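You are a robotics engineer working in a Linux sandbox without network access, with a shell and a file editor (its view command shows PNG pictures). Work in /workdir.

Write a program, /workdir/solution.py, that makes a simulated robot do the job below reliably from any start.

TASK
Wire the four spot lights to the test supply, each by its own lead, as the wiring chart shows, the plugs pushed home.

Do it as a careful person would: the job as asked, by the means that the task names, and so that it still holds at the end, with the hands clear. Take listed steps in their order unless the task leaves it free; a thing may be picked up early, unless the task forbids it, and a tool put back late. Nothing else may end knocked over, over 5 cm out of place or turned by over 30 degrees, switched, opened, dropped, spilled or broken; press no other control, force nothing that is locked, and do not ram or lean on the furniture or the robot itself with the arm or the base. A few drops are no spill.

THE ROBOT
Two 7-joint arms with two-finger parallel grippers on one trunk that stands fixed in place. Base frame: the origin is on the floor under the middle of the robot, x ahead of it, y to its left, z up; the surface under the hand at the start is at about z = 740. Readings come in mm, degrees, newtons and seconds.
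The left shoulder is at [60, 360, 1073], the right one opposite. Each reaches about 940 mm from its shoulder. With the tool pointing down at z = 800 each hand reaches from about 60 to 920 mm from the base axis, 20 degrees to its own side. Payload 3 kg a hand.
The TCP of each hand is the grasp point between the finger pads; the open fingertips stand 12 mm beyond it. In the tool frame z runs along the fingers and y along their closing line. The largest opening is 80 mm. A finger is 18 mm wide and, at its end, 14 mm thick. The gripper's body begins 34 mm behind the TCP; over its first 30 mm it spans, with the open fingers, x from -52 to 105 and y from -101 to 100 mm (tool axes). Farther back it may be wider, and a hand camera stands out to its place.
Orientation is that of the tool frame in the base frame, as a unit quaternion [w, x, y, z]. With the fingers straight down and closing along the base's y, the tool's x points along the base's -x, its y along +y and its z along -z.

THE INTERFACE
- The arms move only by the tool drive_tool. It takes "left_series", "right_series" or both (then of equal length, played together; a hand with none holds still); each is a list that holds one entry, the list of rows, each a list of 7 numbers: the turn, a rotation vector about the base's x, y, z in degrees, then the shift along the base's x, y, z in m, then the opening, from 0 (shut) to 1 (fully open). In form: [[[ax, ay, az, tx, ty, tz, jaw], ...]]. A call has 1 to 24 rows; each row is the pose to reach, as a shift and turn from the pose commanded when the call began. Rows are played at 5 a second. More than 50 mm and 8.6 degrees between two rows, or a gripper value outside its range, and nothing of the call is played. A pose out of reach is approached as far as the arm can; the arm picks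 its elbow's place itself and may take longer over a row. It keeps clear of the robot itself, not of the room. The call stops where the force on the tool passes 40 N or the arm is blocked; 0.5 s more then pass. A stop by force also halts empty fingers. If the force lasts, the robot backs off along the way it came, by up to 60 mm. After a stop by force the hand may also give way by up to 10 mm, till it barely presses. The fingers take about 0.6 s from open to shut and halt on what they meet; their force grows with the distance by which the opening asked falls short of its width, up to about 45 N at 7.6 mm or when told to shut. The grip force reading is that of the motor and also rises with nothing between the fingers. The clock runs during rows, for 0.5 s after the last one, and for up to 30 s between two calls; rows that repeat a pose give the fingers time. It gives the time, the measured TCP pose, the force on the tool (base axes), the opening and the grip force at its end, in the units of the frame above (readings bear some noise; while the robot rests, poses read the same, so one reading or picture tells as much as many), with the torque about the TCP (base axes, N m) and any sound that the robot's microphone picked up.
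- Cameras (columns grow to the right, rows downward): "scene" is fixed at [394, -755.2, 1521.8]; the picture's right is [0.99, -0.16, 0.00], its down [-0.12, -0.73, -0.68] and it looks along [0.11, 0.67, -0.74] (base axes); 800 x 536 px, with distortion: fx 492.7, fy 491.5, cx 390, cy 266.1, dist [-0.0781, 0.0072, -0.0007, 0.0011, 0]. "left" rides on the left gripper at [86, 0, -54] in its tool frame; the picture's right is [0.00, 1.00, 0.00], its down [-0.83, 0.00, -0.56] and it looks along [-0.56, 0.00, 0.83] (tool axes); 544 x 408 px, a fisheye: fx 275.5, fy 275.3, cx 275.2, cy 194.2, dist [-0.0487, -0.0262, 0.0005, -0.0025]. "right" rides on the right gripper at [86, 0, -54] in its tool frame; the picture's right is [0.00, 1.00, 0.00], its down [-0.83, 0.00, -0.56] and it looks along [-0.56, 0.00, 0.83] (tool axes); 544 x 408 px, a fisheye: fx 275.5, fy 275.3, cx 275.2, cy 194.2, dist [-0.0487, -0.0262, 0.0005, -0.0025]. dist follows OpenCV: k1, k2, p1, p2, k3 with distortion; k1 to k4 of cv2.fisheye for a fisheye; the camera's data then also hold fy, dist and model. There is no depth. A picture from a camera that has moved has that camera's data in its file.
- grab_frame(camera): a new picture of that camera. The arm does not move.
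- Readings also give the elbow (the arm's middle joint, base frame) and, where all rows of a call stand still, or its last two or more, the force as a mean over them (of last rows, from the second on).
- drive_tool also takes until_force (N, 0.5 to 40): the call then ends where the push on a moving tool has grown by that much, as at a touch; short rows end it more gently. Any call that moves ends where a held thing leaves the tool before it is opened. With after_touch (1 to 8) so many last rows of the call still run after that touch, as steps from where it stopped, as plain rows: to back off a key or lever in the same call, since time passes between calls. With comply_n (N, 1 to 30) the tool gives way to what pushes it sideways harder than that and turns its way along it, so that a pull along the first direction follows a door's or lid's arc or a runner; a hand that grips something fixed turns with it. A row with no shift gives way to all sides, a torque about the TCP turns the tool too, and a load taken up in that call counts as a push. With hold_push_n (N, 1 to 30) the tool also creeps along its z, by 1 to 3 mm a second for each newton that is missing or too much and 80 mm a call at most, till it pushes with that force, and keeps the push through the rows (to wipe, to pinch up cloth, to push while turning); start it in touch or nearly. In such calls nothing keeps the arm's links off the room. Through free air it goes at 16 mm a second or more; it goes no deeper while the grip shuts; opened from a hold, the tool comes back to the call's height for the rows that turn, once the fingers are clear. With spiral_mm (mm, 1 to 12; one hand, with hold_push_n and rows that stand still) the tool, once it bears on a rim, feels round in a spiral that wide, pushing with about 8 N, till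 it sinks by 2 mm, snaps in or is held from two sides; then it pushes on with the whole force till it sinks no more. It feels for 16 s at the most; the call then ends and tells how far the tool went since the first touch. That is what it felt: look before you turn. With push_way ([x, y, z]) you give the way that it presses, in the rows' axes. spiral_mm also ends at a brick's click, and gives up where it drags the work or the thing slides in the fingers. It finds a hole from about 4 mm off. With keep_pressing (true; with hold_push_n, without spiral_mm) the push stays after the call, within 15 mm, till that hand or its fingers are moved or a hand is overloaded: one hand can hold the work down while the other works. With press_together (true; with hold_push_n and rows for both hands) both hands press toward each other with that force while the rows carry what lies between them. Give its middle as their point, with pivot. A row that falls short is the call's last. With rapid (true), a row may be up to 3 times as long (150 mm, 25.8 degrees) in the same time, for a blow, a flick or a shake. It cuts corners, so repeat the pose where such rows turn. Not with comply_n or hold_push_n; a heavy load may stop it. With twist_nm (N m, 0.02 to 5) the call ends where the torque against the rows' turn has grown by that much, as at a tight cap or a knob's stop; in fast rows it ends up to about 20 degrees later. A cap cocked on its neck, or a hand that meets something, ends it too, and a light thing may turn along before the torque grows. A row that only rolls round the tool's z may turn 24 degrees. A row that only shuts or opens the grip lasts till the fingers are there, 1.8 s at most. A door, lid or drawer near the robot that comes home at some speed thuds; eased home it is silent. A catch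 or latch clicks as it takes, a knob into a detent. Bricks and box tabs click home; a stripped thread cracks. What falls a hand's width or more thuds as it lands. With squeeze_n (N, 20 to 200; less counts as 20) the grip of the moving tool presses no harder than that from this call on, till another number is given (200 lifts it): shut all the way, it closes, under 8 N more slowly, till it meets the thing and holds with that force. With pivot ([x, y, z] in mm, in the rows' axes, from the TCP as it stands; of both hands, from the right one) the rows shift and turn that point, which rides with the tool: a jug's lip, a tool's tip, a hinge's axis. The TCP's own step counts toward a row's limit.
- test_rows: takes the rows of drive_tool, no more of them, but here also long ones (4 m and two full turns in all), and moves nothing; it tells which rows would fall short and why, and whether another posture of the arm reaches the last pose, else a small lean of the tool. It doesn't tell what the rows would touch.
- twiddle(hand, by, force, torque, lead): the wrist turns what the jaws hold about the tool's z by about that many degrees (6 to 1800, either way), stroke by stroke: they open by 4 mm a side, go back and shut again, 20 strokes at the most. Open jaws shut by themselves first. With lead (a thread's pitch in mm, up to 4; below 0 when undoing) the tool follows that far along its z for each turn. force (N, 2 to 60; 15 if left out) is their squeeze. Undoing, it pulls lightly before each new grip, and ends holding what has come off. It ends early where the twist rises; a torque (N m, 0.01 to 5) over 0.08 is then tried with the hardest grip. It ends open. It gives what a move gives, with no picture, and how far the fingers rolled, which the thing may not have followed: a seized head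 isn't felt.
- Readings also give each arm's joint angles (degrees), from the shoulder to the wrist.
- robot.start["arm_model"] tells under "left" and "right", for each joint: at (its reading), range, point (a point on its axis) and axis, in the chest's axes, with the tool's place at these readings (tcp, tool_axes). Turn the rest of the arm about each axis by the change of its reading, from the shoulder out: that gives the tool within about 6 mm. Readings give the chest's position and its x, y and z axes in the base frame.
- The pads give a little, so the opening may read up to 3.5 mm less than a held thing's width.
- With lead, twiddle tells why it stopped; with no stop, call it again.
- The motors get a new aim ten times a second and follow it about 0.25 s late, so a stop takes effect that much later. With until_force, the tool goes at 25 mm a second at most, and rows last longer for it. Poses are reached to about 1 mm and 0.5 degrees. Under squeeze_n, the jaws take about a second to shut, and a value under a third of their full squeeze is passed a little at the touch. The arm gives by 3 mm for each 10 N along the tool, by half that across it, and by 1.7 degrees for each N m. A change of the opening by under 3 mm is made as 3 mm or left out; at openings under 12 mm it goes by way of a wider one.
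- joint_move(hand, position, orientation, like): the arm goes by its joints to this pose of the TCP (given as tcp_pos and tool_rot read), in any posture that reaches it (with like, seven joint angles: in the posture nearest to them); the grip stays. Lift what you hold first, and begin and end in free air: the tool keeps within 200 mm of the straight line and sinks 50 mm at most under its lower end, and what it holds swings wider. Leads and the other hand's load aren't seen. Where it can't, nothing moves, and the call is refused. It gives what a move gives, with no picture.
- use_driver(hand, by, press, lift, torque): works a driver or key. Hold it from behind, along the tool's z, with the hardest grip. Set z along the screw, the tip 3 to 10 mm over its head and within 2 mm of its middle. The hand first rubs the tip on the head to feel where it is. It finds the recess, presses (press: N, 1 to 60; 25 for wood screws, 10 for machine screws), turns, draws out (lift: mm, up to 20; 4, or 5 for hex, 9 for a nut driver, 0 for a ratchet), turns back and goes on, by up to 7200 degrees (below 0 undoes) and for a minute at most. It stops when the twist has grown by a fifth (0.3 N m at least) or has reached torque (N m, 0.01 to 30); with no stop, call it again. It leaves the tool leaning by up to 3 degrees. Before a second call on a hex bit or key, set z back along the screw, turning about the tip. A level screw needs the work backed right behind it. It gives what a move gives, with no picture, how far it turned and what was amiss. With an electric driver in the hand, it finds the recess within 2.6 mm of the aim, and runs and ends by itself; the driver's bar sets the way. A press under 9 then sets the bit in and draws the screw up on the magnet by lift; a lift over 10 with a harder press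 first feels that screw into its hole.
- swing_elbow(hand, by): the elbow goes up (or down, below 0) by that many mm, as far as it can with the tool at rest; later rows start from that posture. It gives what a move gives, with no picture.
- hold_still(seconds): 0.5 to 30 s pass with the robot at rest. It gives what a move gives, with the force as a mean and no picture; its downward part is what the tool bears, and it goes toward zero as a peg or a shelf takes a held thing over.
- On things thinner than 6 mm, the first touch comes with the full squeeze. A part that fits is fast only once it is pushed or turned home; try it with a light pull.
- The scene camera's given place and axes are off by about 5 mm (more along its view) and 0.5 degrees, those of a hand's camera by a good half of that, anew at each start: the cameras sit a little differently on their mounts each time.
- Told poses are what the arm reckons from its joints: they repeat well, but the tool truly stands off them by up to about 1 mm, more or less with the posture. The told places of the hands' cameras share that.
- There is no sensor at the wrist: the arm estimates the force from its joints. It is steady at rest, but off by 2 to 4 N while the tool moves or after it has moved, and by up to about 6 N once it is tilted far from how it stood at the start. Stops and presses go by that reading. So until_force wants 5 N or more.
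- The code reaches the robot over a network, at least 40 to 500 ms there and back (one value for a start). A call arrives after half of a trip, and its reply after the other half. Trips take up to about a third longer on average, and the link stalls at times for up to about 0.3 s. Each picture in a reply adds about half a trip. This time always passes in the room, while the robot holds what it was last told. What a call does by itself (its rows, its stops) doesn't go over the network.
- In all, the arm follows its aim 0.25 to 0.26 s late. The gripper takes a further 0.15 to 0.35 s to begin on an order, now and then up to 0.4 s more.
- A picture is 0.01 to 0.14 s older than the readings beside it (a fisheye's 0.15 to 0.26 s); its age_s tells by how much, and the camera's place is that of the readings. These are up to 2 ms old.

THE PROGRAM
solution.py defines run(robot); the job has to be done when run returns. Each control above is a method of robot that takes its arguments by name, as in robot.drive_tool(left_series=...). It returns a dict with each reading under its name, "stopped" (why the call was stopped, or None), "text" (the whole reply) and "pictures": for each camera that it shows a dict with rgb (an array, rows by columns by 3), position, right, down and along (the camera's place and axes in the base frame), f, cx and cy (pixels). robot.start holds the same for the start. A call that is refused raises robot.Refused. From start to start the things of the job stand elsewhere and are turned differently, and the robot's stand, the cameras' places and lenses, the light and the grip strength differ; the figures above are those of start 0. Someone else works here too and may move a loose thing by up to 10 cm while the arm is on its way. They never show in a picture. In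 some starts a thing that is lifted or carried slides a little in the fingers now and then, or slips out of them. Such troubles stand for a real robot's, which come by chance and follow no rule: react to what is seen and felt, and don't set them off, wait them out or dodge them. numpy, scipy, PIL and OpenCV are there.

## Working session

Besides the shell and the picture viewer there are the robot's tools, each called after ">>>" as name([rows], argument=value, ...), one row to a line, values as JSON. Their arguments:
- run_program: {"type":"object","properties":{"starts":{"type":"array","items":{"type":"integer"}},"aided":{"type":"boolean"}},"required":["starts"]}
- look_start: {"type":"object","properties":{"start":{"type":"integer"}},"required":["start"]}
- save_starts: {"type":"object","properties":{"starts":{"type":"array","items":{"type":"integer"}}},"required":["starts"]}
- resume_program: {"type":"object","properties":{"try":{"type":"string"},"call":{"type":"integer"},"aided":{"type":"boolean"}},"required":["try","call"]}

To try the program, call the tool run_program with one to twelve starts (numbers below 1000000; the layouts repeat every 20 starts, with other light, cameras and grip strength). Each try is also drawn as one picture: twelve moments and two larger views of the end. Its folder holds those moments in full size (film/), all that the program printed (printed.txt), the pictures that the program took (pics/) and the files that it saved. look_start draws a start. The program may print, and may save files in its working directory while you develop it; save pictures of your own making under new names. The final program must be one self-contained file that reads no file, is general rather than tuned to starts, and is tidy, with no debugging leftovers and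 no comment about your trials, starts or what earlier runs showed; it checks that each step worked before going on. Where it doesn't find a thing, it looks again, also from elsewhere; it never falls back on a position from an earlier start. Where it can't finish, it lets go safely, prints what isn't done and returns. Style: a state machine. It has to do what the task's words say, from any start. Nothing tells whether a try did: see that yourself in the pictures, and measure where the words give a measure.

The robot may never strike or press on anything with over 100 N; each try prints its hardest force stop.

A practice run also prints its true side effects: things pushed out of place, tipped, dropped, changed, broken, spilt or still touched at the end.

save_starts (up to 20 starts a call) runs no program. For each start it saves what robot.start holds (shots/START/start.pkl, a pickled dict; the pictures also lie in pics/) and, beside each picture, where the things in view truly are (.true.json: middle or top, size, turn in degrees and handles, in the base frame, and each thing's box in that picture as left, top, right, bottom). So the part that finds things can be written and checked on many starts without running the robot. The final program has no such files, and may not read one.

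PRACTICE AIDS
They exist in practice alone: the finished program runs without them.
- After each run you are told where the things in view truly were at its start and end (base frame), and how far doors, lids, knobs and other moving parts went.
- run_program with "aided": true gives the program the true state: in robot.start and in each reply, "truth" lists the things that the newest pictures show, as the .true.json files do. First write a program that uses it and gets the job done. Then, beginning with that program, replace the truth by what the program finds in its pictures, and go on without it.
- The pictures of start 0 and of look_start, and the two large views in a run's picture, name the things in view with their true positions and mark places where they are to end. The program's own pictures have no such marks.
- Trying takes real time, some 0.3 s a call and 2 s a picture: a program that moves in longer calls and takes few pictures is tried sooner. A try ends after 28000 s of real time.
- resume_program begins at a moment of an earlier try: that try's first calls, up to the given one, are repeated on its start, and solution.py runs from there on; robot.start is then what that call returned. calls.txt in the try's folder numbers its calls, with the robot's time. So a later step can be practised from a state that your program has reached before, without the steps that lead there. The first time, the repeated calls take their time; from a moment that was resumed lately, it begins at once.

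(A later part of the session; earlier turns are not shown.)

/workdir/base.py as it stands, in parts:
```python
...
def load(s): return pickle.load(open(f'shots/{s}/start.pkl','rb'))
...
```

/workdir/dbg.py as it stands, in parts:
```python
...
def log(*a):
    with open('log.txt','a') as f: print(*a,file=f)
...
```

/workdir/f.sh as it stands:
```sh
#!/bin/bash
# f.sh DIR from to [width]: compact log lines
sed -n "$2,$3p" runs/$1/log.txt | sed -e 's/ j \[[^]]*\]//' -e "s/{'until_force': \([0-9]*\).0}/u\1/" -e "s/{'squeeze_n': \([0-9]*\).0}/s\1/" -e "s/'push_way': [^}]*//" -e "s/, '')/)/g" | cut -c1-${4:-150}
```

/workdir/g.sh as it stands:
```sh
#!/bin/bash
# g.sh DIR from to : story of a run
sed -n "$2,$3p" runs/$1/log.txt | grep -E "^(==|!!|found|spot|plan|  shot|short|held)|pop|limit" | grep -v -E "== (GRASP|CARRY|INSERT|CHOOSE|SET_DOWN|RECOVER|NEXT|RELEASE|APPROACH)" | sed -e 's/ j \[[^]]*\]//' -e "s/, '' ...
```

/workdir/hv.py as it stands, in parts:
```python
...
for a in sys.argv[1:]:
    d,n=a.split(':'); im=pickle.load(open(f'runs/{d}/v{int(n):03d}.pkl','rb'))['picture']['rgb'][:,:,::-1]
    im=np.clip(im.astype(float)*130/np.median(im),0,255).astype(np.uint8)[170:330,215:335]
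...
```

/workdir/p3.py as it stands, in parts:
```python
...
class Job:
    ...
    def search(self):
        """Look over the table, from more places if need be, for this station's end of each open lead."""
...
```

>>> run_program(starts=[160,161,162,163,146,147], aided=true)

```text
start 160: the program ran to its end; ended at 885 s after 490 calls; force stops 0; side effects: none; picture: runs/026_start160/film.png
truly, at the start (base frame, mm): red lead middle [446.0, -77.0, 743.0]; red plug middle [423.0, 163.0, 747.0], turned 31.0 degrees; red plug middle [438.0, -318.0, 747.0], turned -88.0 degrees; blue lead middle [586.0, -87.0, 743.0]; blue plug middle [596.0, 142.0, 747.0], turned 15.0 degrees; blue plug middle [577.0, -315.0, 747.0], turned 17.0 degrees; yellow lead middle [426.0, -217.0, 743.0]; yellow plug middle [443.0, 23.0, 747.0], turned 4.0 degrees; yellow plug middle [409.0, -457.0, 747.0], turned 6.0 degrees; green lead middle [515.0, -118.0, 743.0]; green plug middle [490.0, 110.0, 747.0], turned 23.0 degrees; green plug middle [541.0, -345.0, 747.0], turned 21.0 degrees; green stick lamp middle [516.0, 311.0, 803.0], turned 30.0 degrees; red stick lamp middle [580.0, 311.0, 803.0], turned -130.0 degrees; green stick lamp middle [644.0, 311.0, 803.0], turned -170.0 degrees; red stick lamp middle [516.0, 375.0, 803.0], turned 150.0 degrees
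truly, at the end (base frame, mm): red lead middle [620.0, -105.0, 767.0]; red plug middle [660.0, 108.0, 780.0], turned -66.0 degrees; red plug middle [660.0, -328.0, 780.0], turned -113.0 degrees; blue lead middle [555.0, -56.0, 757.0]; blue plug middle [661.0, 60.0, 780.0], turned 11.0 degrees; blue plug middle [661.0, -165.0, 780.0], turned -91.0 degrees; yellow lead middle [612.0, -232.0, 778.0]; yellow plug middle [609.0, -32.0, 751.0], turned -132.0 degrees; yellow plug middle [661.0, -411.0, 780.0], turned -125.0 degrees; green lead middle [618.0, -207.0, 755.0]; green plug middle [660.0, -40.0, 779.0], turned 15.0 degrees; green plug middle [660.0, -277.0, 747.0], turned -108.0 degrees; green stick lamp middle [516.0, 439.0, 803.0], turned -50.0 degrees; red stick lamp middle [516.0, 375.0, 803.0], turned 150.0 degrees; green stick lamp middle [516.0, 311.0, 803.0], turned 30.0 degrees; green stick lamp middle [580.0, 439.0, 803.0], turned 110.0 degrees
carry: the yellow plug is not properly between the fingers
grasp: the yellow plug is not properly between the fingers
grasp: the yellow plug is not properly between the fingers
carry: the red plug is not properly between the fingers
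choose: no plug in sight can be taken
choose: no plug in sight can be taken
choose: no plug in sight can be taken
carry: the yellow plug is not properly between the fingers
approach: the blue plug is not where it was
carry: the blue plug is not properly between the fingers
press: the green plug is not properly between the fingers
choose: no plug in sight can be taken
choose: no plug in sight can be taken
choose: no plug in sight can be taken
choose: no plug in sight can be taken
Not plugged in: the yellow lead at the supply, the green lead at the lamp

start 161: the program ran to its end; ended at 785 s after 434 calls; force stops 0; side effects: none; picture: runs/026_start161/film.png
truly, at the start (base frame, mm): red lead middle [432.0, -107.0, 743.0]; red plug middle [412.0, 133.0, 747.0], turned -115.0 degrees; red plug middle [479.0, -344.0, 747.0], turned 44.0 degrees; blue lead middle [492.0, 87.0, 743.0]; blue plug middle [456.0, 313.0, 747.0], turned 26.0 degrees; blue plug middle [527.0, -139.0, 747.0], turned 28.0 degrees; yellow lead middle [316.0, 67.0, 743.0]; yellow plug middle [320.0, 308.0, 747.0], turned 7.0 degrees; yellow plug middle [313.0, -173.0, 747.0], turned 8.0 degrees; green lead middle [426.0, 19.0, 743.0]; green plug middle [397.0, 246.0, 747.0], turned 25.0 degrees; green plug middle [456.0, -208.0, 747.0], turned 23.0 degrees; red stick lamp middle [480.0, 461.0, 803.0], turned -130.0 degrees; green stick lamp middle [416.0, 461.0, 803.0], turned 30.0 degrees; green stick lamp middle [544.0, 461.0, 803.0], turned -170.0 degrees; wiring chart middle [832.0, 59.0, 908.0], turned -90.0 degrees
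truly, at the end (base frame, mm): red lead middle [481.0, 65.0, 763.0]; red plug middle [560.0, 259.0, 780.0], turned 88.0 degrees; red plug middle [534.0, -157.0, 752.0], turned -23.0 degrees; blue lead middle [454.0, 91.0, 755.0]; blue plug middle [560.0, 210.0, 780.0], turned 18.0 degrees; blue plug middle [561.0, -15.0, 780.0], turned 126.0 degrees; yellow lead middle [500.0, -46.0, 772.0]; yellow plug middle [561.0, 160.0, 780.0], turned 80.0 degrees; green lead middle [452.0, 10.0, 755.0]; green plug middle [561.0, 110.0, 780.0], turned -2.0 degrees; green plug middle [561.0, -97.0, 780.0], turned -9.0 degrees; green stick lamp middle [416.0, 461.0, 803.0], turned 30.0 degrees; red stick lamp middle [480.0, 461.0, 803.0], turned -130.0 degrees; red stick lamp middle [416.0, 525.0, 803.0], turned 150.0 degrees; red stick lamp middle [480.0, 525.0, 803.0], turned -90.0 degrees; fan motor middle [340.0, -600.0, 797.0], turned -82.0 degrees
approach: the red plug is not where it was
carry: the green plug is not properly between the fingers
carry: the yellow plug is not properly between the fingers
carry: the red plug is not properly between the fingers
choose: no plug in sight can be taken
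choose: no plug in sight can be taken
choose: no plug in sight can be taken
choose: no plug in sight can be taken
Not plugged in: the red lead at the lamp

start 162: the program ran to its end; ended at 817 s after 476 calls; force stops 0; side effects: none; picture: runs/026_start162/film.png
truly, at the start (base frame, mm): red lead middle [366.0, -45.0, 743.0]; red plug middle [369.0, 196.0, 747.0], turned 9.0 degrees; red plug middle [363.0, -285.0, 747.0], turned 9.0 degrees; blue lead middle [498.0, 31.0, 743.0]; blue plug middle [506.0, 259.0, 747.0], turned 15.0 degrees; blue plug middle [490.0, -198.0, 747.0], turned 17.0 degrees; yellow lead middle [309.0, 18.0, 743.0]; yellow plug middle [321.0, 258.0, 747.0], turned 5.0 degrees; yellow plug middle [297.0, -223.0, 747.0], turned 6.0 degrees; green lead middle [483.0, -125.0, 743.0]; green plug middle [536.0, 98.0, 747.0], turned 44.0 degrees; green plug middle [454.0, -352.0, 747.0], turned 21.0 degrees; wiring chart middle [810.0, -3.0, 908.0], turned -92.0 degrees; green stick lamp middle [544.0, 411.0, 803.0], turned -170.0 degrees; red stick lamp middle [480.0, 411.0, 803.0], turned -130.0 degrees; green stick lamp middle [416.0, 411.0, 803.0], turned 30.0 degrees
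truly, at the end (base frame, mm): red lead middle [509.0, -5.0, 776.0]; red plug middle [560.0, 209.0, 780.0], turned 87.0 degrees; red plug middle [561.0, -228.0, 780.0], turned 157.0 degrees; blue lead middle [463.0, 30.0, 756.0]; blue plug middle [560.0, 160.0, 780.0], turned 63.0 degrees; blue plug middle [560.0, -65.0, 780.0], turned 0.0 degrees; yellow lead middle [500.0, -96.0, 773.0]; yellow plug middle [561.0, 110.0, 780.0], turned -81.0 degrees; yellow plug middle [561.0, -311.0, 780.0], turned 170.0 degrees; green lead middle [442.0, -53.0, 750.0]; green plug middle [537.0, 87.0, 747.0], turned -73.0 degrees; green plug middle [561.0, -147.0, 780.0], turned 176.0 degrees; green stick lamp middle [544.0, 411.0, 803.0], turned -170.0 degrees; fan motor middle [340.0, -650.0, 797.0], turned -82.0 degrees; guard nut middle [355.0, -555.0, 746.0], turned -90.0 degrees; lamp carrier middle [480.0, 475.0, 754.0], turned -90.0 degrees
carry: the green plug is not properly between the fingers
grasp: the fingers did not get down to the green plug
grasp: the fingers did not get down to the green plug
approach: the green plug is not where it was
approach: no good hold on the green plug
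carry: the yellow plug is not properly between the fingers
grasp: the green plug is not properly between the fingers
grasp: the fingers did not get down to the green plug
grasp: the green plug is not properly between the fingers
grasp: the fingers did not get down to the green plug
grasp: the green plug is not properly between the fingers
grasp: the green plug is not properly between the fingers
carry: the blue plug is not properly between the fingers
Not plugged in: the green lead at the supply

start 163: the program ran to its end; ended at 1257 s after 735 calls; force stops 0; side effects: none; picture: runs/026_start163/film.png
truly, at the start (base frame, mm): red lead middle [417.0, -209.0, 743.0]; red plug middle [465.0, 26.0, 747.0], turned -40.0 degrees; red plug middle [369.0, -445.0, 747.0], turned 2.0 degrees; blue lead middle [373.0, -24.0, 743.0]; blue plug middle [406.0, 202.0, 747.0], turned 16.0 degrees; blue plug middle [389.0, -255.0, 747.0], turned 15.0 degrees; yellow lead middle [301.0, -40.0, 743.0]; yellow plug middle [333.0, 198.0, 747.0], turned 0.0 degrees; yellow plug middle [268.0, -279.0, 747.0], turned 2.0 degrees; green lead middle [463.0, -88.0, 743.0]; green plug middle [400.0, 132.0, 747.0], turned 31.0 degrees; green plug middle [527.0, -308.0, 747.0], turned 33.0 degrees; wiring chart middle [829.0, -12.0, 908.0], turned -89.0 degrees; green stick lamp middle [544.0, 361.0, 803.0], turned -170.0 degrees; bowl guard middle [520.0, -620.0, 759.0], turned -90.0 degrees; red stick lamp middle [480.0, 361.0, 803.0], turned -130.0 degrees
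truly, at the end (base frame, mm): red lead middle [499.0, -36.0, 752.0]; red plug middle [560.0, 159.0, 780.0], turned 68.0 degrees; blue lead middle [447.0, 18.0, 758.0]; blue plug middle [560.0, 110.0, 780.0], turned 23.0 degrees; blue plug middle [561.0, -114.0, 780.0], turned 99.0 degrees; yellow lead middle [499.0, -147.0, 759.0]; yellow plug middle [560.0, 59.0, 780.0], turned 53.0 degrees; yellow plug middle [560.0, -360.0, 779.0], turned -174.0 degrees; green lead middle [473.0, -116.0, 753.0]; green plug middle [561.0, 10.0, 781.0], turned 161.0 degrees; green plug middle [540.0, -198.0, 749.0], turned 66.0 degrees; green stick lamp middle [416.0, 489.0, 803.0], turned -50.0 degrees; guard nut middle [355.0, -605.0, 746.0], turned -90.0 degrees; fan motor middle [340.0, -700.0, 797.0], turned -82.0 degrees; bowl guard middle [520.0, -620.0, 759.0], turned -90.0 degrees
carry: the blue plug is not properly between the fingers
carry: the blue plug is not properly between the fingers
carry: the yellow plug is not properly between the fingers
press: the yellow plug is not properly between the fingers
press: the green plug is not properly between the fingers
approach: the red plug is not where it was
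carry: the red plug is not properly between the fingers
grasp: the red plug is not properly between the fingers
grasp: the red plug is not properly between the fingers
choose: no plug in sight can be taken
choose: no plug in sight can be taken
choose: no plug in sight can be taken
press: the green plug is not properly between the fingers
press: the green plug is not properly between the fingers
press: the green plug is not properly between the fingers
press: the green plug is not properly between the fingers
press: the green plug is not properly between the fingers
press: the green plug is not properly between the fingers
press: the green plug is not properly between the fingers
press: the green plug is not properly between the fingers
press: the green plug is not properly between the fingers
Not plugged in: the red lead at the lamp, the green lead at the lamp

start 146: the program ran to its end; ended at 749 s after 391 calls; force stops 0; side effects: none; picture: runs/026_start146/film.png
truly, at the start (base frame, mm): red lead middle [451.0, -161.0, 743.0]; red plug middle [464.0, 80.0, 747.0], turned 6.0 degrees; red plug middle [438.0, -401.0, 747.0], turned 7.0 degrees; blue lead middle [495.0, 21.0, 743.0]; blue plug middle [511.0, 250.0, 747.0], turned 13.0 degrees; blue plug middle [479.0, -207.0, 747.0], turned 15.0 degrees; yellow lead middle [295.0, -17.0, 743.0]; yellow plug middle [317.0, 223.0, 747.0], turned 2.0 degrees; yellow plug middle [273.0, -257.0, 747.0], turned 4.0 degrees; green lead middle [402.0, -78.0, 743.0]; green plug middle [399.0, 151.0, 747.0], turned 18.0 degrees; green plug middle [405.0, -307.0, 747.0], turned 15.0 degrees; wiring chart middle [792.0, -114.0, 908.0], turned -88.0 degrees; green stick lamp middle [544.0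, 411.0, 803.0], turned -170.0 degrees; red stick lamp middle [480.0, 411.0, 803.0], turned -130.0 degrees; green stick lamp middle [416.0, 411.0, 803.0], turned 30.0 degrees
truly, at the end (base frame, mm): red lead middle [514.0, -5.0, 770.0]; red plug middle [560.0, 209.0, 780.0], turned 6.0 degrees; blue lead middle [453.0, 43.0, 756.0]; blue plug middle [560.0, 160.0, 780.0], turned -5.0 degrees; blue plug middle [561.0, -65.0, 780.0], turned -134.0 degrees; yellow lead middle [493.0, -97.0, 769.0]; yellow plug middle [560.0, 109.0, 780.0], turned -86.0 degrees; yellow plug middle [561.0, -311.0, 780.0], turned 137.0 degrees; green lead middle [488.0, -89.0, 760.0]; green plug middle [561.0, 60.0, 780.0], turned 27.0 degrees; green plug middle [561.0, -147.0, 780.0], turned 170.0 degrees; green stick lamp middle [416.0, 411.0, 803.0], turned 30.0 degrees; red stick lamp middle [416.0, 475.0, 803.0], turned 150.0 degrees; red stick lamp middle [480.0, 411.0, 803.0], turned -130.0 degrees; red stick lamp middle [480.0, 475.0, 803.0], turned -90.0 degrees; green stick lamp middle [416.0, 539.0, 803.0], turned -50.0 degrees
carry: the green plug is not properly between the fingers
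carry: the yellow plug is not properly between the fingers
grasp: the yellow plug is not properly between the fingers
carry: the yellow plug is not properly between the fingers
All four lamps are wired as the chart shows.

start 147: the program ran to its end; ended at 1021 s after 554 calls; force stops 2, the hardest at 40 N; side effects: none; picture: runs/026_start147/film.png
truly, at the start (base frame, mm): red lead middle [370.0, -268.0, 744.0]; red plug middle [363.0, -30.0, 747.0], turned -83.0 degrees; red plug middle [370.0, -506.0, 747.0], turned -24.0 degrees; blue lead middle [451.0, -168.0, 743.0]; blue plug middle [393.0, 54.0, 747.0], turned 32.0 degrees; blue plug middle [510.0, -389.0, 747.0], turned 34.0 degrees; yellow lead middle [291.0, -155.0, 743.0]; yellow plug middle [274.0, 85.0, 747.0], turned 12.0 degrees; yellow plug middle [309.0, -395.0, 747.0], turned 13.0 degrees; green lead middle [385.0, -139.0, 743.0]; green plug middle [355.0, 87.0, 747.0], turned -57.0 degrees; green plug middle [413.0, -366.0, 747.0], turned 57.0 degrees; red stick lamp middle [480.0, 261.0, 803.0], turned -130.0 degrees; green stick lamp middle [544.0, 261.0, 803.0], turned -170.0 degrees; green stick lamp middle [416.0, 261.0, 803.0], turned 30.0 degrees; red stick lamp middle [480.0, 325.0, 803.0], turned -90.0 degrees
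truly, at the end (base frame, mm): red lead middle [487.0, -143.0, 763.0]; red plug middle [560.0, 58.0, 780.0], turned 84.0 degrees; red plug middle [539.0, -359.0, 748.0], turned -69.0 degrees; blue lead middle [454.0, -110.0, 755.0]; blue plug middle [561.0, 10.0, 780.0], turned 45.0 degrees; blue plug middle [560.0, -215.0, 780.0], turned 147.0 degrees; yellow lead middle [483.0, -288.0, 761.0]; yellow plug middle [490.0, -54.0, 750.0], turned -20.0 degrees; yellow plug middle [561.0, -461.0, 780.0], turned 172.0 degrees; green lead middle [453.0, -201.0, 754.0]; green plug middle [561.0, -90.0, 780.0], turned 43.0 degrees; green plug middle [561.0, -297.0, 780.0], turned 155.0 degrees; green stick lamp middle [416.0, 389.0, 803.0], turned -50.0 degrees; green stick lamp middle [480.0, 389.0, 803.0], turned 110.0 degrees; red stick lamp middle [416.0, 325.0, 803.0], turned 150.0 degrees; red stick lamp middle [480.0, 325.0, 803.0], turned -90.0 degrees
carry: the yellow plug is not properly between the fingers
carry: the yellow plug is not properly between the fingers
choose: no plug in sight can be taken
choose: no plug in sight can be taken
choose: no plug in sight can be taken
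approach: the green plug is not where it was
press: the fingers did not get down to the red plug
press: the fingers did not get down to the red plug
press: the fingers did not get down to the red plug
press: the fingers did not get down to the red plug
press: the fingers did not get down to the red plug
press: the fingers did not get down to the red plug
press: the fingers did not get down to the red plug
press: the fingers did not get down to the red plug
press: the fingers did not get down to the red plug
press: the fingers did not get down to the red plug
press: the fingers did not get down to the red plug
Not plugged in: the yellow lead at the supply, the red lead at the lamp
```

```bash
cd /workdir && grep -l -E "SETBACK in (CARRY|SET_DOWN).*not properly" runs/0[01]*/log.txt runs/02[0-5]*/log.txt; for s in 160 161 162 163 146 147; do echo "--- $s"; grep -n -E '^!!|pop' runs/026_start$s/log.txt | cut -c1-110 | sed -e 's/SETBACK in //' -e 's/is not properly between the fingers/NPB/' | uniq -f1 | head -24 | tr '\n' '|'; echo; done
```

```text
--- 160
92:!! FAULT lowpitch blue|191:!! FAULT drop drop_front yellow [639.  10. 812.]|195:!! CARRY the yellow plug NPB|216:!! GRASP the yellow plug NPB|256:!! FAULT drop drop_lift red [423. 158. 787.]|260:!! CARRY the red plug NPB|301:!! CHOOSE no plug in sight can be taken|336:!! FAULT drop drop_move yellow [ 547. -412.  812.]|340:!! CARRY the yellow plug NPB|381:!! FAULT moved [-42.  53.   0.]|386:!! APPROACH the blue plug is not where it was|431:!! FAULT drop drop_far blue [ 547. -166.  812.]|435:!! CARRY the blue plug NPB|480:!! FAULT low green|508:!! PRESS the green plug NPB|562:!! FAULT ahead blue|610:!! CHOOSE no plug in sight can be taken|
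--- 161
94:!! FAULT moved [-51.  -6.   0.]|99:!! APPROACH the red plug is not where it was|158:!! FAULT drop drop_move green [446. 110. 812.]|162:!! CARRY the green plug NPB|206:!! FAULT low green|270:!! FAULT drop drop_lift yellow [386. 300. 787.]|274:!! CARRY the yellow plug NPB|386:!! FAULT ahead blue|472:!! FAULT drop drop_front red [ 540. -179.  812.]|476:!! CARRY the red plug NPB|517:!! CHOOSE no plug in sight can be taken|
--- 162
99:!! FAULT drop drop_front green [537.  60. 812.]|103:!! CARRY the green plug NPB|121:!! GRASP the fingers did not get down to the green plug|159:!! FAULT drop drop_lift blue [500. 260. 797.]|171:!! FAULT moved [-46. -26.   0.]|176:!! APPROACH the green plug is not where it was|189:!! APPROACH no good hold on the green plug|204:!! FAULT lowpitch blue|278:!! FAULT drop drop_move yellow [446. 110. 812.]|282:!! CARRY the yellow plug NPB|332:!! GRASP the green plug NPB|349:!! GRASP the fingers did not get down to the green plug|366:!! GRASP the green plug NPB|383:!! GRASP the fingers did not get down to the green plug|400:!! GRASP the green plug NPB|465:!! FAULT drop drop_far blue [445. -65. 813.]|469:!! CARRY the blue plug NPB|486:!! FAULT low blue|552:!! FAULT ahead red|
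--- 163
107:!! FAULT drop drop_lift blue [405. 198. 788.]|111:!! CARRY the blue plug NPB|166:!! FAULT drop drop_move blue [446. 111. 812.]|170:!! CARRY the blue plug NPB|224:!! FAULT drop drop_far yellow [445.  61. 812.]|228:!! CARRY the yellow plug NPB|273:!! FAULT low yellow|298:!! PRESS the yellow plug NPB|386:!! FAULT ahead green|418:!! PRESS the green plug NPB|440:!! FAULT moved [-1. 55.  0.]|445:!! APPROACH the red plug is not where it was|515:!! FAULT drop drop_front red [ 540. -278.  812.]|519:!! CARRY the red plug NPB|538:!! GRASP the red plug NPB|573:!! FAULT lowpitch yellow|649:!! CHOOSE no plug in sight can be taken|680:!! PRESS the green plug NPB|
--- 146
91:!! FAULT lowpitch blue|168:!! FAULT drop drop_front green [539.  60. 812.]|172:!! CARRY the green plug NPB|226:!! FAULT drop drop_move yellow [447. 110. 813.]|230:!! CARRY the yellow plug NPB|249:!! GRASP the yellow plug NPB|271:!! FAULT drop drop_lift yellow [450. 121. 787.]|275:!! CARRY the yellow plug NPB|356:!! FAULT low blue|392:!! FAULT ahead red|462:!! FAULT drop drop_far yellow [ 446. -312.  812.]|
--- 147
100:!! FAULT lowpitch red|190:!! FAULT drop drop_move yellow [445. -42. 812.]|194:!! CARRY the yellow plug NPB|242:!! FAULT drop drop_front yellow [538. -42. 812.]|246:!! CARRY the yellow plug NPB|254:!! CHOOSE no plug in sight can be taken|328:!! FAULT low blue|356:!! FAULT moved [-56. -16.   0.]|361:!! APPROACH the green plug is not where it was|415:!! FAULT drop drop_lift yellow [ 384. -433.  797.]|473:!! FAULT drop drop_far red [ 446. -377.  812.]|496:!! PRESS the fingers did not get down to the red plug|
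```

```bash
cd /workdir && ./f.sh 026_start160 480 520 190; echo; ./f.sh 026_start163 280 300 190
```

```text
!! FAULT low green
  .r t656 [535.1, -339.9, 764.5] h-63.0 t19.8 F [-1, 1, 1] g 24.8 N0 e264 u8  
  .r t658 [535.1, -340.1, 764.6] h-63.0 t19.8 F [-1, 1, 1] g 13.0 N20 e264 s20  
  .r t659 [535.1, -340.1, 764.6] h-63.0 t19.8 F [-1, 1, 1] g 17.0 N0 e264 s200  
  .r t660 [535.1, -340.1, 764.5] h-63.0 t19.8 F [-1, 1, 1] g 12.7 N30 e264   
== CARRY lamp green
  .r t669 [589.5, -248.0, 811.8] h-0.3 t20.2 F [-3, 0, 2] g 12.7 N30 e279 u14  
  shot 62 right
held green ahead 1.5 pitch -1.1 bleed -1.30 T[0.6,0.1,-3.4] tilt91
  .r t673 [632.4, -247.8, 792.5] h0.1 t20.7 F [0, 0, 0] g 12.7 N30 e268 u14  
== INSERT lamp green
  .r t676 [640.1, -247.3, 793.2] h0.2 t20.7 F [-4, 0, 1] g 12.7 N30 e264 u23 TOUCH 
short 8.0
  .r t693 [647.8, -251.5, 790.1] h0.1 t20.7 F [-7, -1, 3] g 13.0 N30 e256 {'hold_push_n': 10.0, 'spiral_mm': 4.0, }  ['the right tool went since the first touch: [8.0, -3.9, -2.0]']
  .r t696 [662.3, -251.4, 790.2] h0.1 t20.6 F [-20, -1, 3] g 13.0 N30 e251 u23  
short -14.2
== RELEASE lamp green
  .r t697 [662.3, -251.0, 790.3] h0.0 t20.6 F [-3, 0, 1] g 25.1 N0 e250   
  .r t699 [657.1, -251.3, 884.8] h0.0 t21.3 F [-2, 2, 1] g 24.8 N0 e253   
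  .r t702 [625.5, -197.6, 884.9] h-90.1 t20.0 F [0, 1, -1] g 24.8 N0 e186   
  shot 63 right
seated green proud 16.4 misfit 0.12 T[3.7,-10.1,-33.1]
creep lamp green nan
== PRESS lamp green
  .r t707 [605.0, -248.4, 885.2] h0.3 t20.0 F [-1, 2, 2] g 24.8 N0 e268   
  .r t710 [604.0, -248.2, 832.0] h-0.0 t19.7 F [-1, 2, 0] g 24.8 N0 e268 u10  
  .r t713 [639.9, -247.7, 790.4] h0.0 t19.9 F [-2, 2, 1] g 24.8 N0 e258 u8  
  .r t714 [639.9, -247.8, 790.5] h0.2 t20.0 F [-2, 2, 1] g 0.0 N0 e258 s20  
!! SETBACK in PRESS the green plug is not properly between the fingers
== RECOVER lamp green
  .r t717 [639.9, -247.8, 790.5] h0.2 t20.0 F [-2, 2, 1] g 25.1 N0 e258   
  .r t719 [629.4, -248.0, 885.2] h-0.0 t20.0 F [1, 2, 0] g 25.1 N0 e260   
== CHOOSE lamp None
  .r t722 [504.6, -336.8, 945.1] h-90.1 t20.1 F [-2, -1, 1] g 25.1 N0 e222   
  shot 64 right
found [('blue', [148.0, 6.0], -92, 0.14, 'T[-0.6,-0.6,0.0] tilt89'), ('red', [202.0, -8.0], -91, 0.16, 'T[0.2,-0.3,0.0]')]
== APPROACH lamp red
  .r t725 [524.9, -277.0, 884.8] h-90.6 t20.0 F [-2, 0, 1] g 25.1 N0 e212   
  .r t730 [473.0, -276.3, 799.0] h-90.6 t20.0 F [0, 0, 0] g 25.1 N0 e226 u10  
  shot 65 right
hover [([472.7, -297.5, 747.0], -89, 0.14, [-0.1, -0.8, 0.0], 'T[0.3,0.5,0.0]')]

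  shot 40 left
held yellow ahead 3.0 pitch -1.1 bleed -0.10 T[2.2,-0.7,-3.8] tilt91
  .l t352 [535.6, 60.4, 793.1] h-0.3 t21.2 F [0, 0, 3] g 12.9 N24 e255   
== INSERT supply yellow
  .l t355 [548.4, 59.7, 793.7] h-0.3 t20.6 F [0, -1, 2] g 12.9 N24 e249 u23 TOUCH 
short 3.9
== RELEASE supply yellow
  .l t356 [547.9, 59.3, 792.8] h-0.2 t21.1 F [0, 0, 2] g 25.0 N0 e250   
  .l t357 [536.1, 59.8, 884.2] h0.1 t21.6 F [0, -1, 1] g 25.0 N0 e251   
  .l t360 [523.8, 10.5, 885.2] h90.3 t20.1 F [0, 0, 2] g 25.0 N0 e186   
  shot 41 left
seated yellow proud 18.0 misfit 0.34 T[8.1,6.3,-33.3]
creep supply yellow nan
== PRESS supply yellow
  .l t365 [503.2, 60.3, 884.6] h-0.5 t19.7 F [0, -1, 3] g 25.0 N0 e259   
  .l t367 [503.6, 60.6, 835.6] h0.0 t20.3 F [1, 0, 2] g 25.0 N0 e260 u10  
  .l t370 [537.2, 61.0, 793.9] h0.0 t20.1 F [0, 0, 2] g 25.0 N0 e254 u8  
  .l t372 [537.6, 61.3, 793.6] h0.1 t19.6 F [1, 0, 1] g 0.0 N12 e255 s20  
!! SETBACK in PRESS the yellow plug is not properly between the fingers
== RECOVER supply yellow
  .l t374 [537.6, 61.3, 793.6] h0.1 t19.6 F [1, 0, 2] g 25.0 N0 e255   
```

```bash
cd /workdir && cat pk.py; ./g.sh 026_start160 195 302; echo; ./g.sh 026_start161 476 520; echo; ./g.sh 026_start147 246 256; echo; ./g.sh 026_start162 103 160; grep -h "^held" runs/02[345]*/log.txt | awk '{print $4}' | sort -n | uniq -c | awk '{printf "%s:%s ",$2,$1}'
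```

```text
import sys,pickle,cv2,numpy as np
# pk.py DIR scale cols n...  -> v/a.png
d,sc,cols=sys.argv[1],float(sys.argv[2]),int(sys.argv[3]); ims=[]
for n in sys.argv[4:]:
    dd=d
    if ':' in n: dd,n=n.split(':')
    im=pickle.load(open(f'runs/{dd}/v{int(n):03d}.pkl','rb'))['picture']['rgb'][:,:,::-1]
    im=np.clip(im.astype(float)*130/np.median(im),0,255).astype(np.uint8)
    im=cv2.resize(im,None,fx=sc,fy=sc,interpolation=cv2.INTER_CUBIC if sc>1 else cv2.INTER_AREA); cv2.putText(im,dd[4:]+' '+n,(4,16),0,0.5,(0,255,255),1); ims.append(im)
H,W=ims[0].shape[:2]; M=np.zeros((H*((len(ims)+cols-1)//cols),W*cols,3),np.uint8)
for k,i in enumerate(ims): M[k//cols*H:k//cols*H+H,k%cols*W:k%cols*W+W]=i
cv2.imwrite('v/a.png',M)
!! SETBACK in CARRY the yellow plug is not properly between the fingers|#32|found [(red,[253,129],91,0.15,T[1.3,-0.5,0]),(yellow,[30,-20],28,0.15,T[-0.3,0.5,0]),(red,[236,-351],-101,0.26,T[1.8,-1.9,0])]|#33|plan yellow cost 9.4 0 20 [21,0,18]|!! SETBACK in GRASP the yellow plug is not properly between the fingers|#34|found [(red,[253,128],91,0.15,T[1.2,-0.1,0]),(yellow,[33,-16],23,0.15,T[-0.4,0.2,0]),(red,[235,-347],-102,0.28,T[1,-5.5,0])]|#35|plan yellow cost 8.9 0 20 [21,0,18]|!! SETBACK in GRASP the yellow plug is not properly between the fingers|#36|found [(yellow,[33,-16],29,0.15,T[-0.2,1,0]),(red,[253,128],91,0.15,T[1,-0.1,0]),(red,[235,-348],-102,0.27,T[1,-4.8,0])]|#37|plan red cost 0 0 20 [1,0,11]|!! FAULT drop drop_lift red [423. 158. 787.]|!! SETBACK in CARRY the red plug is not properly between the fingers|#38|found [(yellow,[33,-17],29,0.14,T[-0.1,1.2,0]),(red,[251,129],89,0.15,T[0.6,0.2,0]),(red,[236,-348],-102,0.28,T[1.2,-4.6,0])]|#39|plan red cost 2.2 0 20 [-0,0,14]|#40|held red ahead 0.5 pitch -1.2|short 0.4|#41|#42|found [(yellow,[33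,-17],28,0.15,T[0,1.1,0])]|!! SETBACK in CHOOSE no plug in sight can be taken|

!! SETBACK in CARRY the red plug is not properly between the fingers|#69|found [(yellow,[262,-32],-93,0.16,T[0.1,-0.5,0]),(red,[38,-18],-37,0.18,T[-3.4,-0.9,5] tilt68)]|#70|plan yellow cost 0 0 20 [1,0,11]|#71|held yellow ahead 0.5 pitch -0.9|short -0.2|#72|#73|found [(red,[38,-18],-36,0.18,T[-3.2,-0.8,5] tilt68)]|!! SETBACK in CHOOSE no plug in sight can be taken|

!! SETBACK in CARRY the yellow plug is not properly between the fingers|#37|found [(yellow,[26,-24],14,0.14,T[0.2,3.2,0])]|!! SETBACK in CHOOSE no plug in sight can be taken|

!! SETBACK in CARRY the green plug is not properly between the fingers|#22|found [(red,[207,61],88,0.14,T[1.4,0.2,0]),(yellow,[255,123],87,0.15,T[1.5,0,0]),(blue,[68,124],85,0.16,T[-0.4,-0.1,0]),(green,[26|#23|plan green cost 8.5 0 20 [21,0,18]|!! SETBACK in GRASP the fingers did not get down to the green plug|#24|found [(red,[206,61],88,0.15,T[1.2,-0.1,0]),(yellow,[255,123],86,0.16,T[1.3,0.3,0]),(green,[26,-63],39,0.16,T[-0.1,0.9,0] tilt89),|#25|plan green cost 11 0 20 [21,0,18]|!! SETBACK in GRASP the fingers did not get down to the green plug|#26|found [(red,[207,61],87,0.14,T[1.4,-0.1,0]),(yellow,[255,123],86,0.15,T[1.3,-0,0]),(green,[26,-63],39,0.15,T[0.3,0.9,0] tilt89),(b|#27|plan blue cost 3.1 -90 20 [0,0,16]|spot [138,104,751]|!! FAULT drop drop_lift blue [500. 260. 797.]|
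-5.0:1 -2.0:1 -1.0:2 -0.8:2 -0.5:4 -0.2:11 0.0:10 0.2:22 0.5:26 0.8:30 1.0:25 1.2:15 1.5:17 1.8:6 2.0:6 2.2:2 4.8:1 6.5:1 6.8:1 
```

```bash
cd /workdir && for f in runs/02[345]*/log.txt; do awk -v f=$f '/== INSERT/{blk="";on=1} on{blk=blk"\n"$0} /== RELEASE|SETBACK/{ if(on && (blk !~ /snap/ || blk ~ /spiral/)) print f blk; on=0}' $f; done | sed -e 's/ j \[[^]]*\]//' -e "s/{'until_force': \([0-9]*\).0}/u\1/" -e "s/'push_way': [^}]*//" | cut -c1-190; grep -c "== PRESS" runs/02[45]*/log.txt | grep -v ":0"; grep -h "^plan" runs/01[6-9]*/log.txt runs/02[345]*/log.txt | awk '{print $5,$6,$7,$8,$9}' | sort | uniq -c | sort -rn | head -40; ./f.sh 026_start160 210 216;  ./f.sh 026_start162 116 121
```

```text
runs/023_start144/log.txt
== INSERT lamp green
  .r t792 [536.7, -196.2, 789.1] h-0.3 t25.2 F [-2, 1, 0] g 12.8 N27 e262 u22 TOUCH 
short 4.6
  .r t809 [540.1, -197.3, 794.5] h0.2 t25.1 F [-8, 4, -2] g 13.2 N27 e248 {'hold_push_n': 10.0, 'spiral_mm': 4.0, }  ['the right tool went since the first touch: [3.3, -1.3, 5.4]']
  .r t812 [544.4, -196.7, 795.1] h0.5 t25.2 F [-4, 2, 1] g 13.2 N27 e249 u25 TOUCH 
short -3.1
== RELEASE lamp green
runs/023_start144/log.txt
== INSERT supply green
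  .l t855 [555.5, 9.7, 792.2] h0.3 t19.6 F [0, -3, -2] g 13.2 N27 e229 u22 TOUCH 
short 0.8
== RELEASE supply green
runs/023_start147/log.txt
== INSERT lamp green
  .r t480 [555.6, -295.3, 790.6] h-0.1 t19.7 F [-1, 1, 3] g 12.8 N43 e221 u22 TOUCH 
short 0.2
== RELEASE lamp green
runs/023_start147/log.txt
== INSERT lamp green
  .r t510 [556.2, -295.3, 790.5] h-0.1 t19.9 F [-3, 0, 2] g 12.8 N43 e276 u22 TOUCH 
short 0.3
== RELEASE lamp green
runs/023_start147/log.txt
== INSERT lamp red
  .r t541 [556.4, -377.2, 791.2] h-0.2 t19.0 F [-4, 1, 3] g 13.1 N43 e275 u22 TOUCH 
short -0.5
== RELEASE lamp red
runs/023_start152/log.txt
== INSERT supply green
  .l t590 [556.4, 10.2, 790.3] h0.7 t19.3 F [-1, 0, 0] g 13.2 N29 e229 u22 TOUCH 
short 1.8
  .l t596 [556.3, 10.6, 790.3] h-0.3 t19.6 F [0, -1, -1] g 13.2 N29 e225 {'hold_push_n': 10.0, 'spiral_mm': 4.0, } stopped in row 3 (left hand): it sank and bears again, or is held from two 
  .l t598 [556.6, 10.6, 790.3] h-0.2 t19.0 F [-1, 0, 1] g 13.2 N29 e227 u25 TOUCH 
short 1.6
  .l t615 [556.9, 10.9, 790.7] h-0.3 t17.9 F [-8, 4, 2] g 13.2 N29 e222 {'hold_push_n': 10.0, 'spiral_mm': 8.0, }  ['the left tool went since the first touch: [0.3, 0.3, 0.6]']
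  .l t618 [560.4, 10.4, 790.2] h-0.4 t16.9 F [0, 0, -2] g 13.2 N29 e217 u28 stopped in row 8 (left hand): the force on the tool passed its limit at 40 N (the readings are from after the  
short -2.2
== RELEASE supply green
runs/023_start152/log.txt
== INSERT supply blue
  .l t647 [556.2, 110.3, 789.5] h0.2 t19.6 F [-1, -1, -1] g 13.2 N29 e231 u22 TOUCH 
short 1.3
== RELEASE supply blue
runs/023_start153/log.txt
== INSERT supply red
  .l t181 [547.5, 209.7, 796.8] h0.2 t16.8 F [0, -2, -1] g 12.9 N39 e246 u22 TOUCH 
short 11.2
  .l t188 [552.5, 209.7, 794.5] h1.0 t16.0 F [-2, 1, -3] g 12.9 N39 e240 {'hold_push_n': 10.0, 'spiral_mm': 4.0, } stopped in row 3 (left hand): it sank and bears again, or is held from two 
  .l t190 [557.0, 210.0, 794.6] h1.1 t15.8 F [-5, 2, -1] g 12.9 N39 e241 u25 TOUCH ['heard: snap']
short 1.7
== RELEASE supply red
runs/024_start157/log.txt
== INSERT lamp red
  .r t486 [662.5, -278.4, 791.0] h0.1 t19.9 F [-5, 0, 0] g 13.5 N23 e233 u23 TOUCH 
short -5.9
== RELEASE lamp red
runs/025_start162/log.txt
== INSERT lamp yellow
  .r t506 [552.1, -310.8, 788.6] h-0.1 t21.7 F [2, 1, -1] g 12.9 N36 e251 u23 TOUCH 
short 2.0
== RELEASE lamp yellow
runs/024_start132/log.txt:1
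runs/024_start157/log.txt:1
runs/025_start162/log.txt:1
    341 0.0 20.0 [1.0, 0.0, 11.0]
     89 -90.0 20 [0.0, 0.0, 16.0]
     52 0.0 20.0 [-0.0, 0.0, 14.0]
     29 -90.0 -22 [0.0, 0.0, 16.0]
     27 90.0 20 [0.0, 0.0, 16.0]
     13 0.0 20.0 [-11.0, 0.0, 8.0]
     12 -83.0 30 [0.0, 0.0, 16.0]
      8 90.0 47 [0.0, 0.0, 16.0]
      6 -83.0 20 [0.0, 0.0, 16.0]
      5 0.0 20.0 [7.0, 0.0, 13.0]
      5 -90.0 47 [0.0, 0.0, 16.0]
      5 -90.0 30 [0.0, 0.0, 16.0]
      4 83.0 47 [0.0, 0.0, 16.0]
      4 180.0 20.0 [-4.0, 0.0, 10.0]
      3 0.0 20.0 [6.0, 0.0, 16.0]
      2 90.0 41 [0.0, 0.0, 16.0]
      2 -97.0 20 [0.0, 0.0, 16.0]
      2 -97.0 -22 [0.0, 0.0, 16.0]
      1 83.0 41 [0.0, 0.0, 16.0]
      1 0.0 20.0 [-4.0, 0.0, 10.0]
      1 -90.0 41 [0.0, 0.0, 16.0]
      1 -83.0 41 [0.0, 0.0, 16.0]
      1 -83.0 -22 [0.0, 0.0, 16.0]
      1 -75.0 20 [0.0, 0.0, 16.0]
  .l t294 [613.7, -2.3, 779.7] h29.3 t20.1 F [1, 2, -1] g 25.1 N0 e170 u10  
== GRASP supply yellow
  .l t296 [621.3, 1.6, 760.5] h29.8 t20.3 F [-1, 2, 0] g 24.8 N0 e166 u8 TOUCH 
  .l t298 [620.4, 1.3, 760.5] h29.7 t20.1 F [0, 2, 2] g 3.0 N19 e167 s20  
  .l t300 [620.3, 1.2, 760.7] h29.7 t20.1 F [0, 1, 0] g 5.9 N0 e167 s200  
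  .l t301 [620.4, 1.2, 760.3] h29.8 t20.4 F [0, 2, 1] g 0.0 N23 e166   
!! SETBACK in GRASP the yellow plug is not properly between the fingers
hover [([547.6, 72.4, 747.0], 41, 0.17, [-0.4, 0.7, 0.0], 'T[0.4,0.6,0.0] tilt89')]
plan green cost 8.5 0.0 20.0 [21.0, 0.0, 18.0]
  .l t161 [521.5, 49.8, 779.0] h40.8 t20.1 F [-1, 2, 3] g 24.9 N0 e217 u10  
== GRASP supply green
  .l t162 [526.6, 53.8, 761.3] h40.8 t19.9 F [1, 1, 3] g 24.9 N0 e218 u8 TOUCH 
!! SETBACK in GRASP the fingers did not get down to the green plug
```

```bash
cd /workdir && grep -n "^held" runs/02[345]*/log.txt | awk '$4>2.3||$4<-1.5||$6<-8' | cut -c1-120; n=$(grep -n "short -5.9" runs/024_start157/log.txt | cut -d: -f1); ./f.sh 024_start157 $((n-14)) $((n+24)) 170
```

```text
runs/023_start144/log.txt:517:held blue ahead 4.8 pitch -1.4 bleed -0.70 
runs/023_start144/log.txt:668:held green ahead 6.8 pitch -5.4 bleed -1.05 
runs/023_start150/log.txt:99:held red ahead 6.5 pitch -4.0 bleed -0.20 
runs/023_start153/log.txt:160:held red ahead -2.0 pitch 2.7 bleed 0.15 
runs/024_start164/log.txt:380:held red ahead -5.0 pitch -2.1 bleed -0.50 
hover [([538.9, -244.9, 747.0], -84, 0.14, [-0.2, -0.4, 0.0])]
plan red cost 0.0 0.0 20.0 [1.0, 0.0, 11.0]
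  .r t463 [537.8, -232.5, 779.6] h-83.6 t19.8 F [1, -1, 0] g 24.4 N0 e214 u10  
== GRASP lamp red
  .r t464 [538.8, -240.0, 757.3] h-84.0 t20.2 F [0, 0, 0] g 24.4 N0 e211 u8  
  .r t466 [538.9, -240.1, 757.4] h-83.9 t20.2 F [0, -1, 2] g 13.5 N19 e211 s20  
  .r t468 [538.9, -240.1, 757.4] h-83.9 t20.2 F [0, -1, 0] g 16.4 N0 e211 s200  
  .r t469 [538.9, -240.1, 757.5] h-83.9 t20.2 F [0, -1, 0] g 13.5 N23 e211   
== CARRY lamp red
  .r t477 [596.7, -278.5, 811.6] h-0.0 t20.2 F [0, 0, 0] g 13.5 N24 e249 u14  
  shot 47 right
  .r t482 [640.4, -278.4, 791.0] h0.5 t19.7 F [0, -1, 0] g 13.5 N23 e242 u14  
== INSERT lamp red
  .r t486 [662.5, -278.4, 791.0] h0.1 t19.9 F [-5, 0, 0] g 13.5 N23 e233 u23 TOUCH 
short -5.9
== RELEASE lamp red
  .r t487 [662.5, -278.5, 791.0] h0.1 t19.9 F [-1, -1, 0] g 24.4 N0 e233   
  .r t489 [653.3, -278.6, 884.9] h-0.1 t20.0 F [0, 0, 0] g 24.4 N0 e232   
  .r t492 [625.1, -228.6, 885.3] h-90.0 t19.9 F [2, -1, -1] g 24.4 N0 e162   
  shot 48 right
seated red proud 4.1 misfit 0.18 
creep lamp red nan
== PRESS lamp red
  .r t497 [605.1, -278.1, 885.0] h0.4 t20.0 F [-2, 0, 0] g 24.4 N0 e241   
  .r t500 [604.9, -279.1, 832.5] h0.1 t20.2 F [1, 0, 0] g 24.4 N0 e244 u10  
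  .r t503 [653.3, -278.4, 790.1] h0.2 t20.1 F [0, -1, 0] g 24.4 N0 e236 u8  
  .r t505 [653.0, -278.4, 790.2] h0.1 t20.2 F [0, -2, 0] g 13.5 N19 e236 s20  
  .r t506 [652.9, -278.1, 790.2] h0.1 t20.0 F [-1, 0, 0] g 16.9 N1 e236 s200  
  .r t508 [652.6, -278.9, 790.1] h0.1 t20.0 F [-1, -1, 0] g 13.5 N23 e237   
  .r t510 [658.9, -278.6, 790.5] h-0.1 t19.5 F [-1, 1, 0] g 13.5 N23 e233 u23 TOUCH ['heard: snap']
short -2.2
== RELEASE lamp red
  .r t512 [658.9, -279.2, 790.4] h-0.1 t19.9 F [-1, -1, 1] g 25.5 N0 e233   
  .r t513 [649.1, -280.7, 884.5] h-0.1 t20.3 F [0, -1, 0] g 25.5 N0 e231   
  .r t516 [625.1, -228.8, 885.0] h-89.9 t19.9 F [1, 0, 0] g 25.5 N0 e161   
  shot 49 right
seated red proud -1.7 misfit 0.11 
creep lamp red nan
== CHOOSE lamp None
```

```bash
cd /workdir && cat > t12.py <<'EOF'
import glob,re,numpy as np
rows=[]
for f in sorted(glob.glob('runs/019*/log.txt')+glob.glob('runs/02[3-6]*/log.txt')):
    L=open(f).read().split('\n'); out=[]
    for i,l in enumerate(L):
        if l.startswith('== INSERT'):
            m=re.search(r' g ([\d.]+) N(\d+)',L[i+1]); s=re.match(r'short (\S+)',L[i+2])
            if m and s: out.append((L[i+1][3],int(m[2]),float(m[1]),float(s[1]),'snap' in L[i+1]))
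    for h in 'lr':
        o=[x for x in out if x[0]==h]
        if o: rows.append((np.median([x[1] for x in o]),f[5:17],h,np.median([x[2] for x in o]),' '.join('%.1f%s'%(x[3],'' if x[4] else '!') for x in o)))
for r in sorted(rows)[:26]: print(*r)
print(np.percentile([r[0] for r in rows],[0,10,25,50,75,100]))
EOF
python3 t12.py
```

```text
23.0 019_start141 l 13.2 2.2 2.4 2.0 0.5
23.0 019_start141 r 13.4 -0.2 -0.5 -0.4 -0.5
23.0 024_start154 l 13.5 0.2 0.3 0.4 0.6
23.0 024_start154 r 13.3 0.5 0.1 -0.5 0.2
23.0 024_start157 l 13.4 -0.4 0.1 0.2 -0.4
23.0 024_start157 r 13.5 -0.6 -5.9! 0.1 -0.4
24.0 023_start150 l 13.3 1.1 0.4 -0.2 0.7
24.0 023_start150 r 13.3 0.6 -0.2 0.2 0.9
24.0 025_start163 l 13.350000000000001 0.1 -0.1 -0.1 -0.3
24.0 025_start163 r 13.4 -0.4 -0.3 -0.1 -0.3
24.0 026_start163 l 13.3 0.4 -0.2 0.7 3.9! -0.3
24.0 026_start163 r 13.4 5.2! 8.9! 0.1
25.0 019_start142 l 13.2 2.1 1.7 1.7 1.1
25.0 019_start142 r 13.3 -0.7 0.4 1.0 0.6
25.0 023_start155 l 13.4 0.7 2.3 0.3 1.2
25.0 023_start155 r 13.4 1.2 0.3 0.1 -0.3
27.0 019_start144 l 13.2 0.7 10.9! 0.8 0.6
27.0 019_start144 r 13.4 1.0 0.4 1.0 -0.8 1.4
27.0 023_start144 l 13.2 0.7 0.5 1.1 0.6 0.8!
27.0 023_start144 r 13.2 -0.3 -0.4 -0.9 -0.1 4.6!
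27.0 024_start144 l 13.2 0.8 -0.3 0.1 -0.4
27.0 024_start144 r 13.4 -0.9 -1.0 -0.6 -0.9
27.0 024_start159 l 13.350000000000001 -0.0 -0.4 0.1 -0.2
27.0 024_start159 r 13.4 -0.0 0.2 0.0 0.0
28.5 025_start172 l 13.3 -0.4 -0.0 0.1 -0.0
29.0 019_start143 l 13.2 0.4 0.3 1.3 -0.1
[23. 24. 27. 30. 36. 44.]
```

```bash
cd /workdir && cat > crop.py <<'EOF'
import sys,pickle,cv2,numpy as np
# crop.py x0 y0 x1 y1 scale cols DIR:n ... -> v/a.png
x0,y0,x1,y1,sc,cols=map(int,sys.argv[1:7]); ims=[]
for a in sys.argv[7:]:
    d,n=a.split(':'); im=pickle.load(open(f'runs/{d}/v{int(n):03d}.pkl','rb'))['picture']['rgb'][:,:,::-1]
    im=np.clip(im.astype(float)*130/np.median(im),0,255).astype(np.uint8)[y0:y1,x0:x1]
    im=cv2.resize(im,None,fx=sc,fy=sc,interpolation=cv2.INTER_CUBIC); cv2.putText(im,a.replace('_start',' '),(4,16),0,0.5,(0,255,255),1); ims.append(im)
H,W=ims[0].shape[:2]; M=np.zeros((H*((len(ims)+cols-1)//cols),W*cols,3),np.uint8)
for k,i in enumerate(ims): M[k//cols*H:k//cols*H+H,k%cols*W:k%cols*W+W]=i
cv2.imwrite('v/a.png',M)
EOF
for x in 023_start144:517 023_start144:668 023_start150:99 024_start164:380; do d=${x%:*}; n=${x#*:}; sed -n "$((n-1))p" runs/$d/log.txt; done; grep -B1 "^held" runs/024_start157/log.txt | tr '\n' ' '; echo; echo "measure without edge:"; for f in runs/02[345]*/log.txt; do awk -v f=$f '/== CARRY/{c=1;h=0} c&&/shot/{s=$2} /^held/{h=1} /== INSERT/{if(c&&!h)printf "%s:%s ",substr(f,6,12),s; c=0}' $f; done
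```

```text
  shot 69 right
  shot 91 right
  shot 21 left
  shot 58 right
  shot 23 left held green ahead 0.2 pitch 2.4 bleed -0.70  --   shot 29 left held blue ahead -0.8 pitch 1.0 bleed -0.40  --   shot 33 left held red ahead 0.0 pitch -1.0 bleed -0.20  --   shot 37 left held yellow ahead -0.2 pitch -1.9 bleed 0.10  --   shot 43 right held blue ahead 1.2 pitch 0.2 bleed -0.80  --   shot 55 right held green ahead 0.8 pitch -0.8 bleed -1.05  --   shot 59 right held yellow ahead 1.2 pitch -0.4 bleed -0.50  
measure without edge:
024_start157:47 
```

```bash
cd /workdir && python3 crop.py 205 190 345 330 3 3 024_start157:47 024_start157:55 023_start144:69 023_start144:91 023_start150:21 024_start164:58
```

```text
(no output)
```

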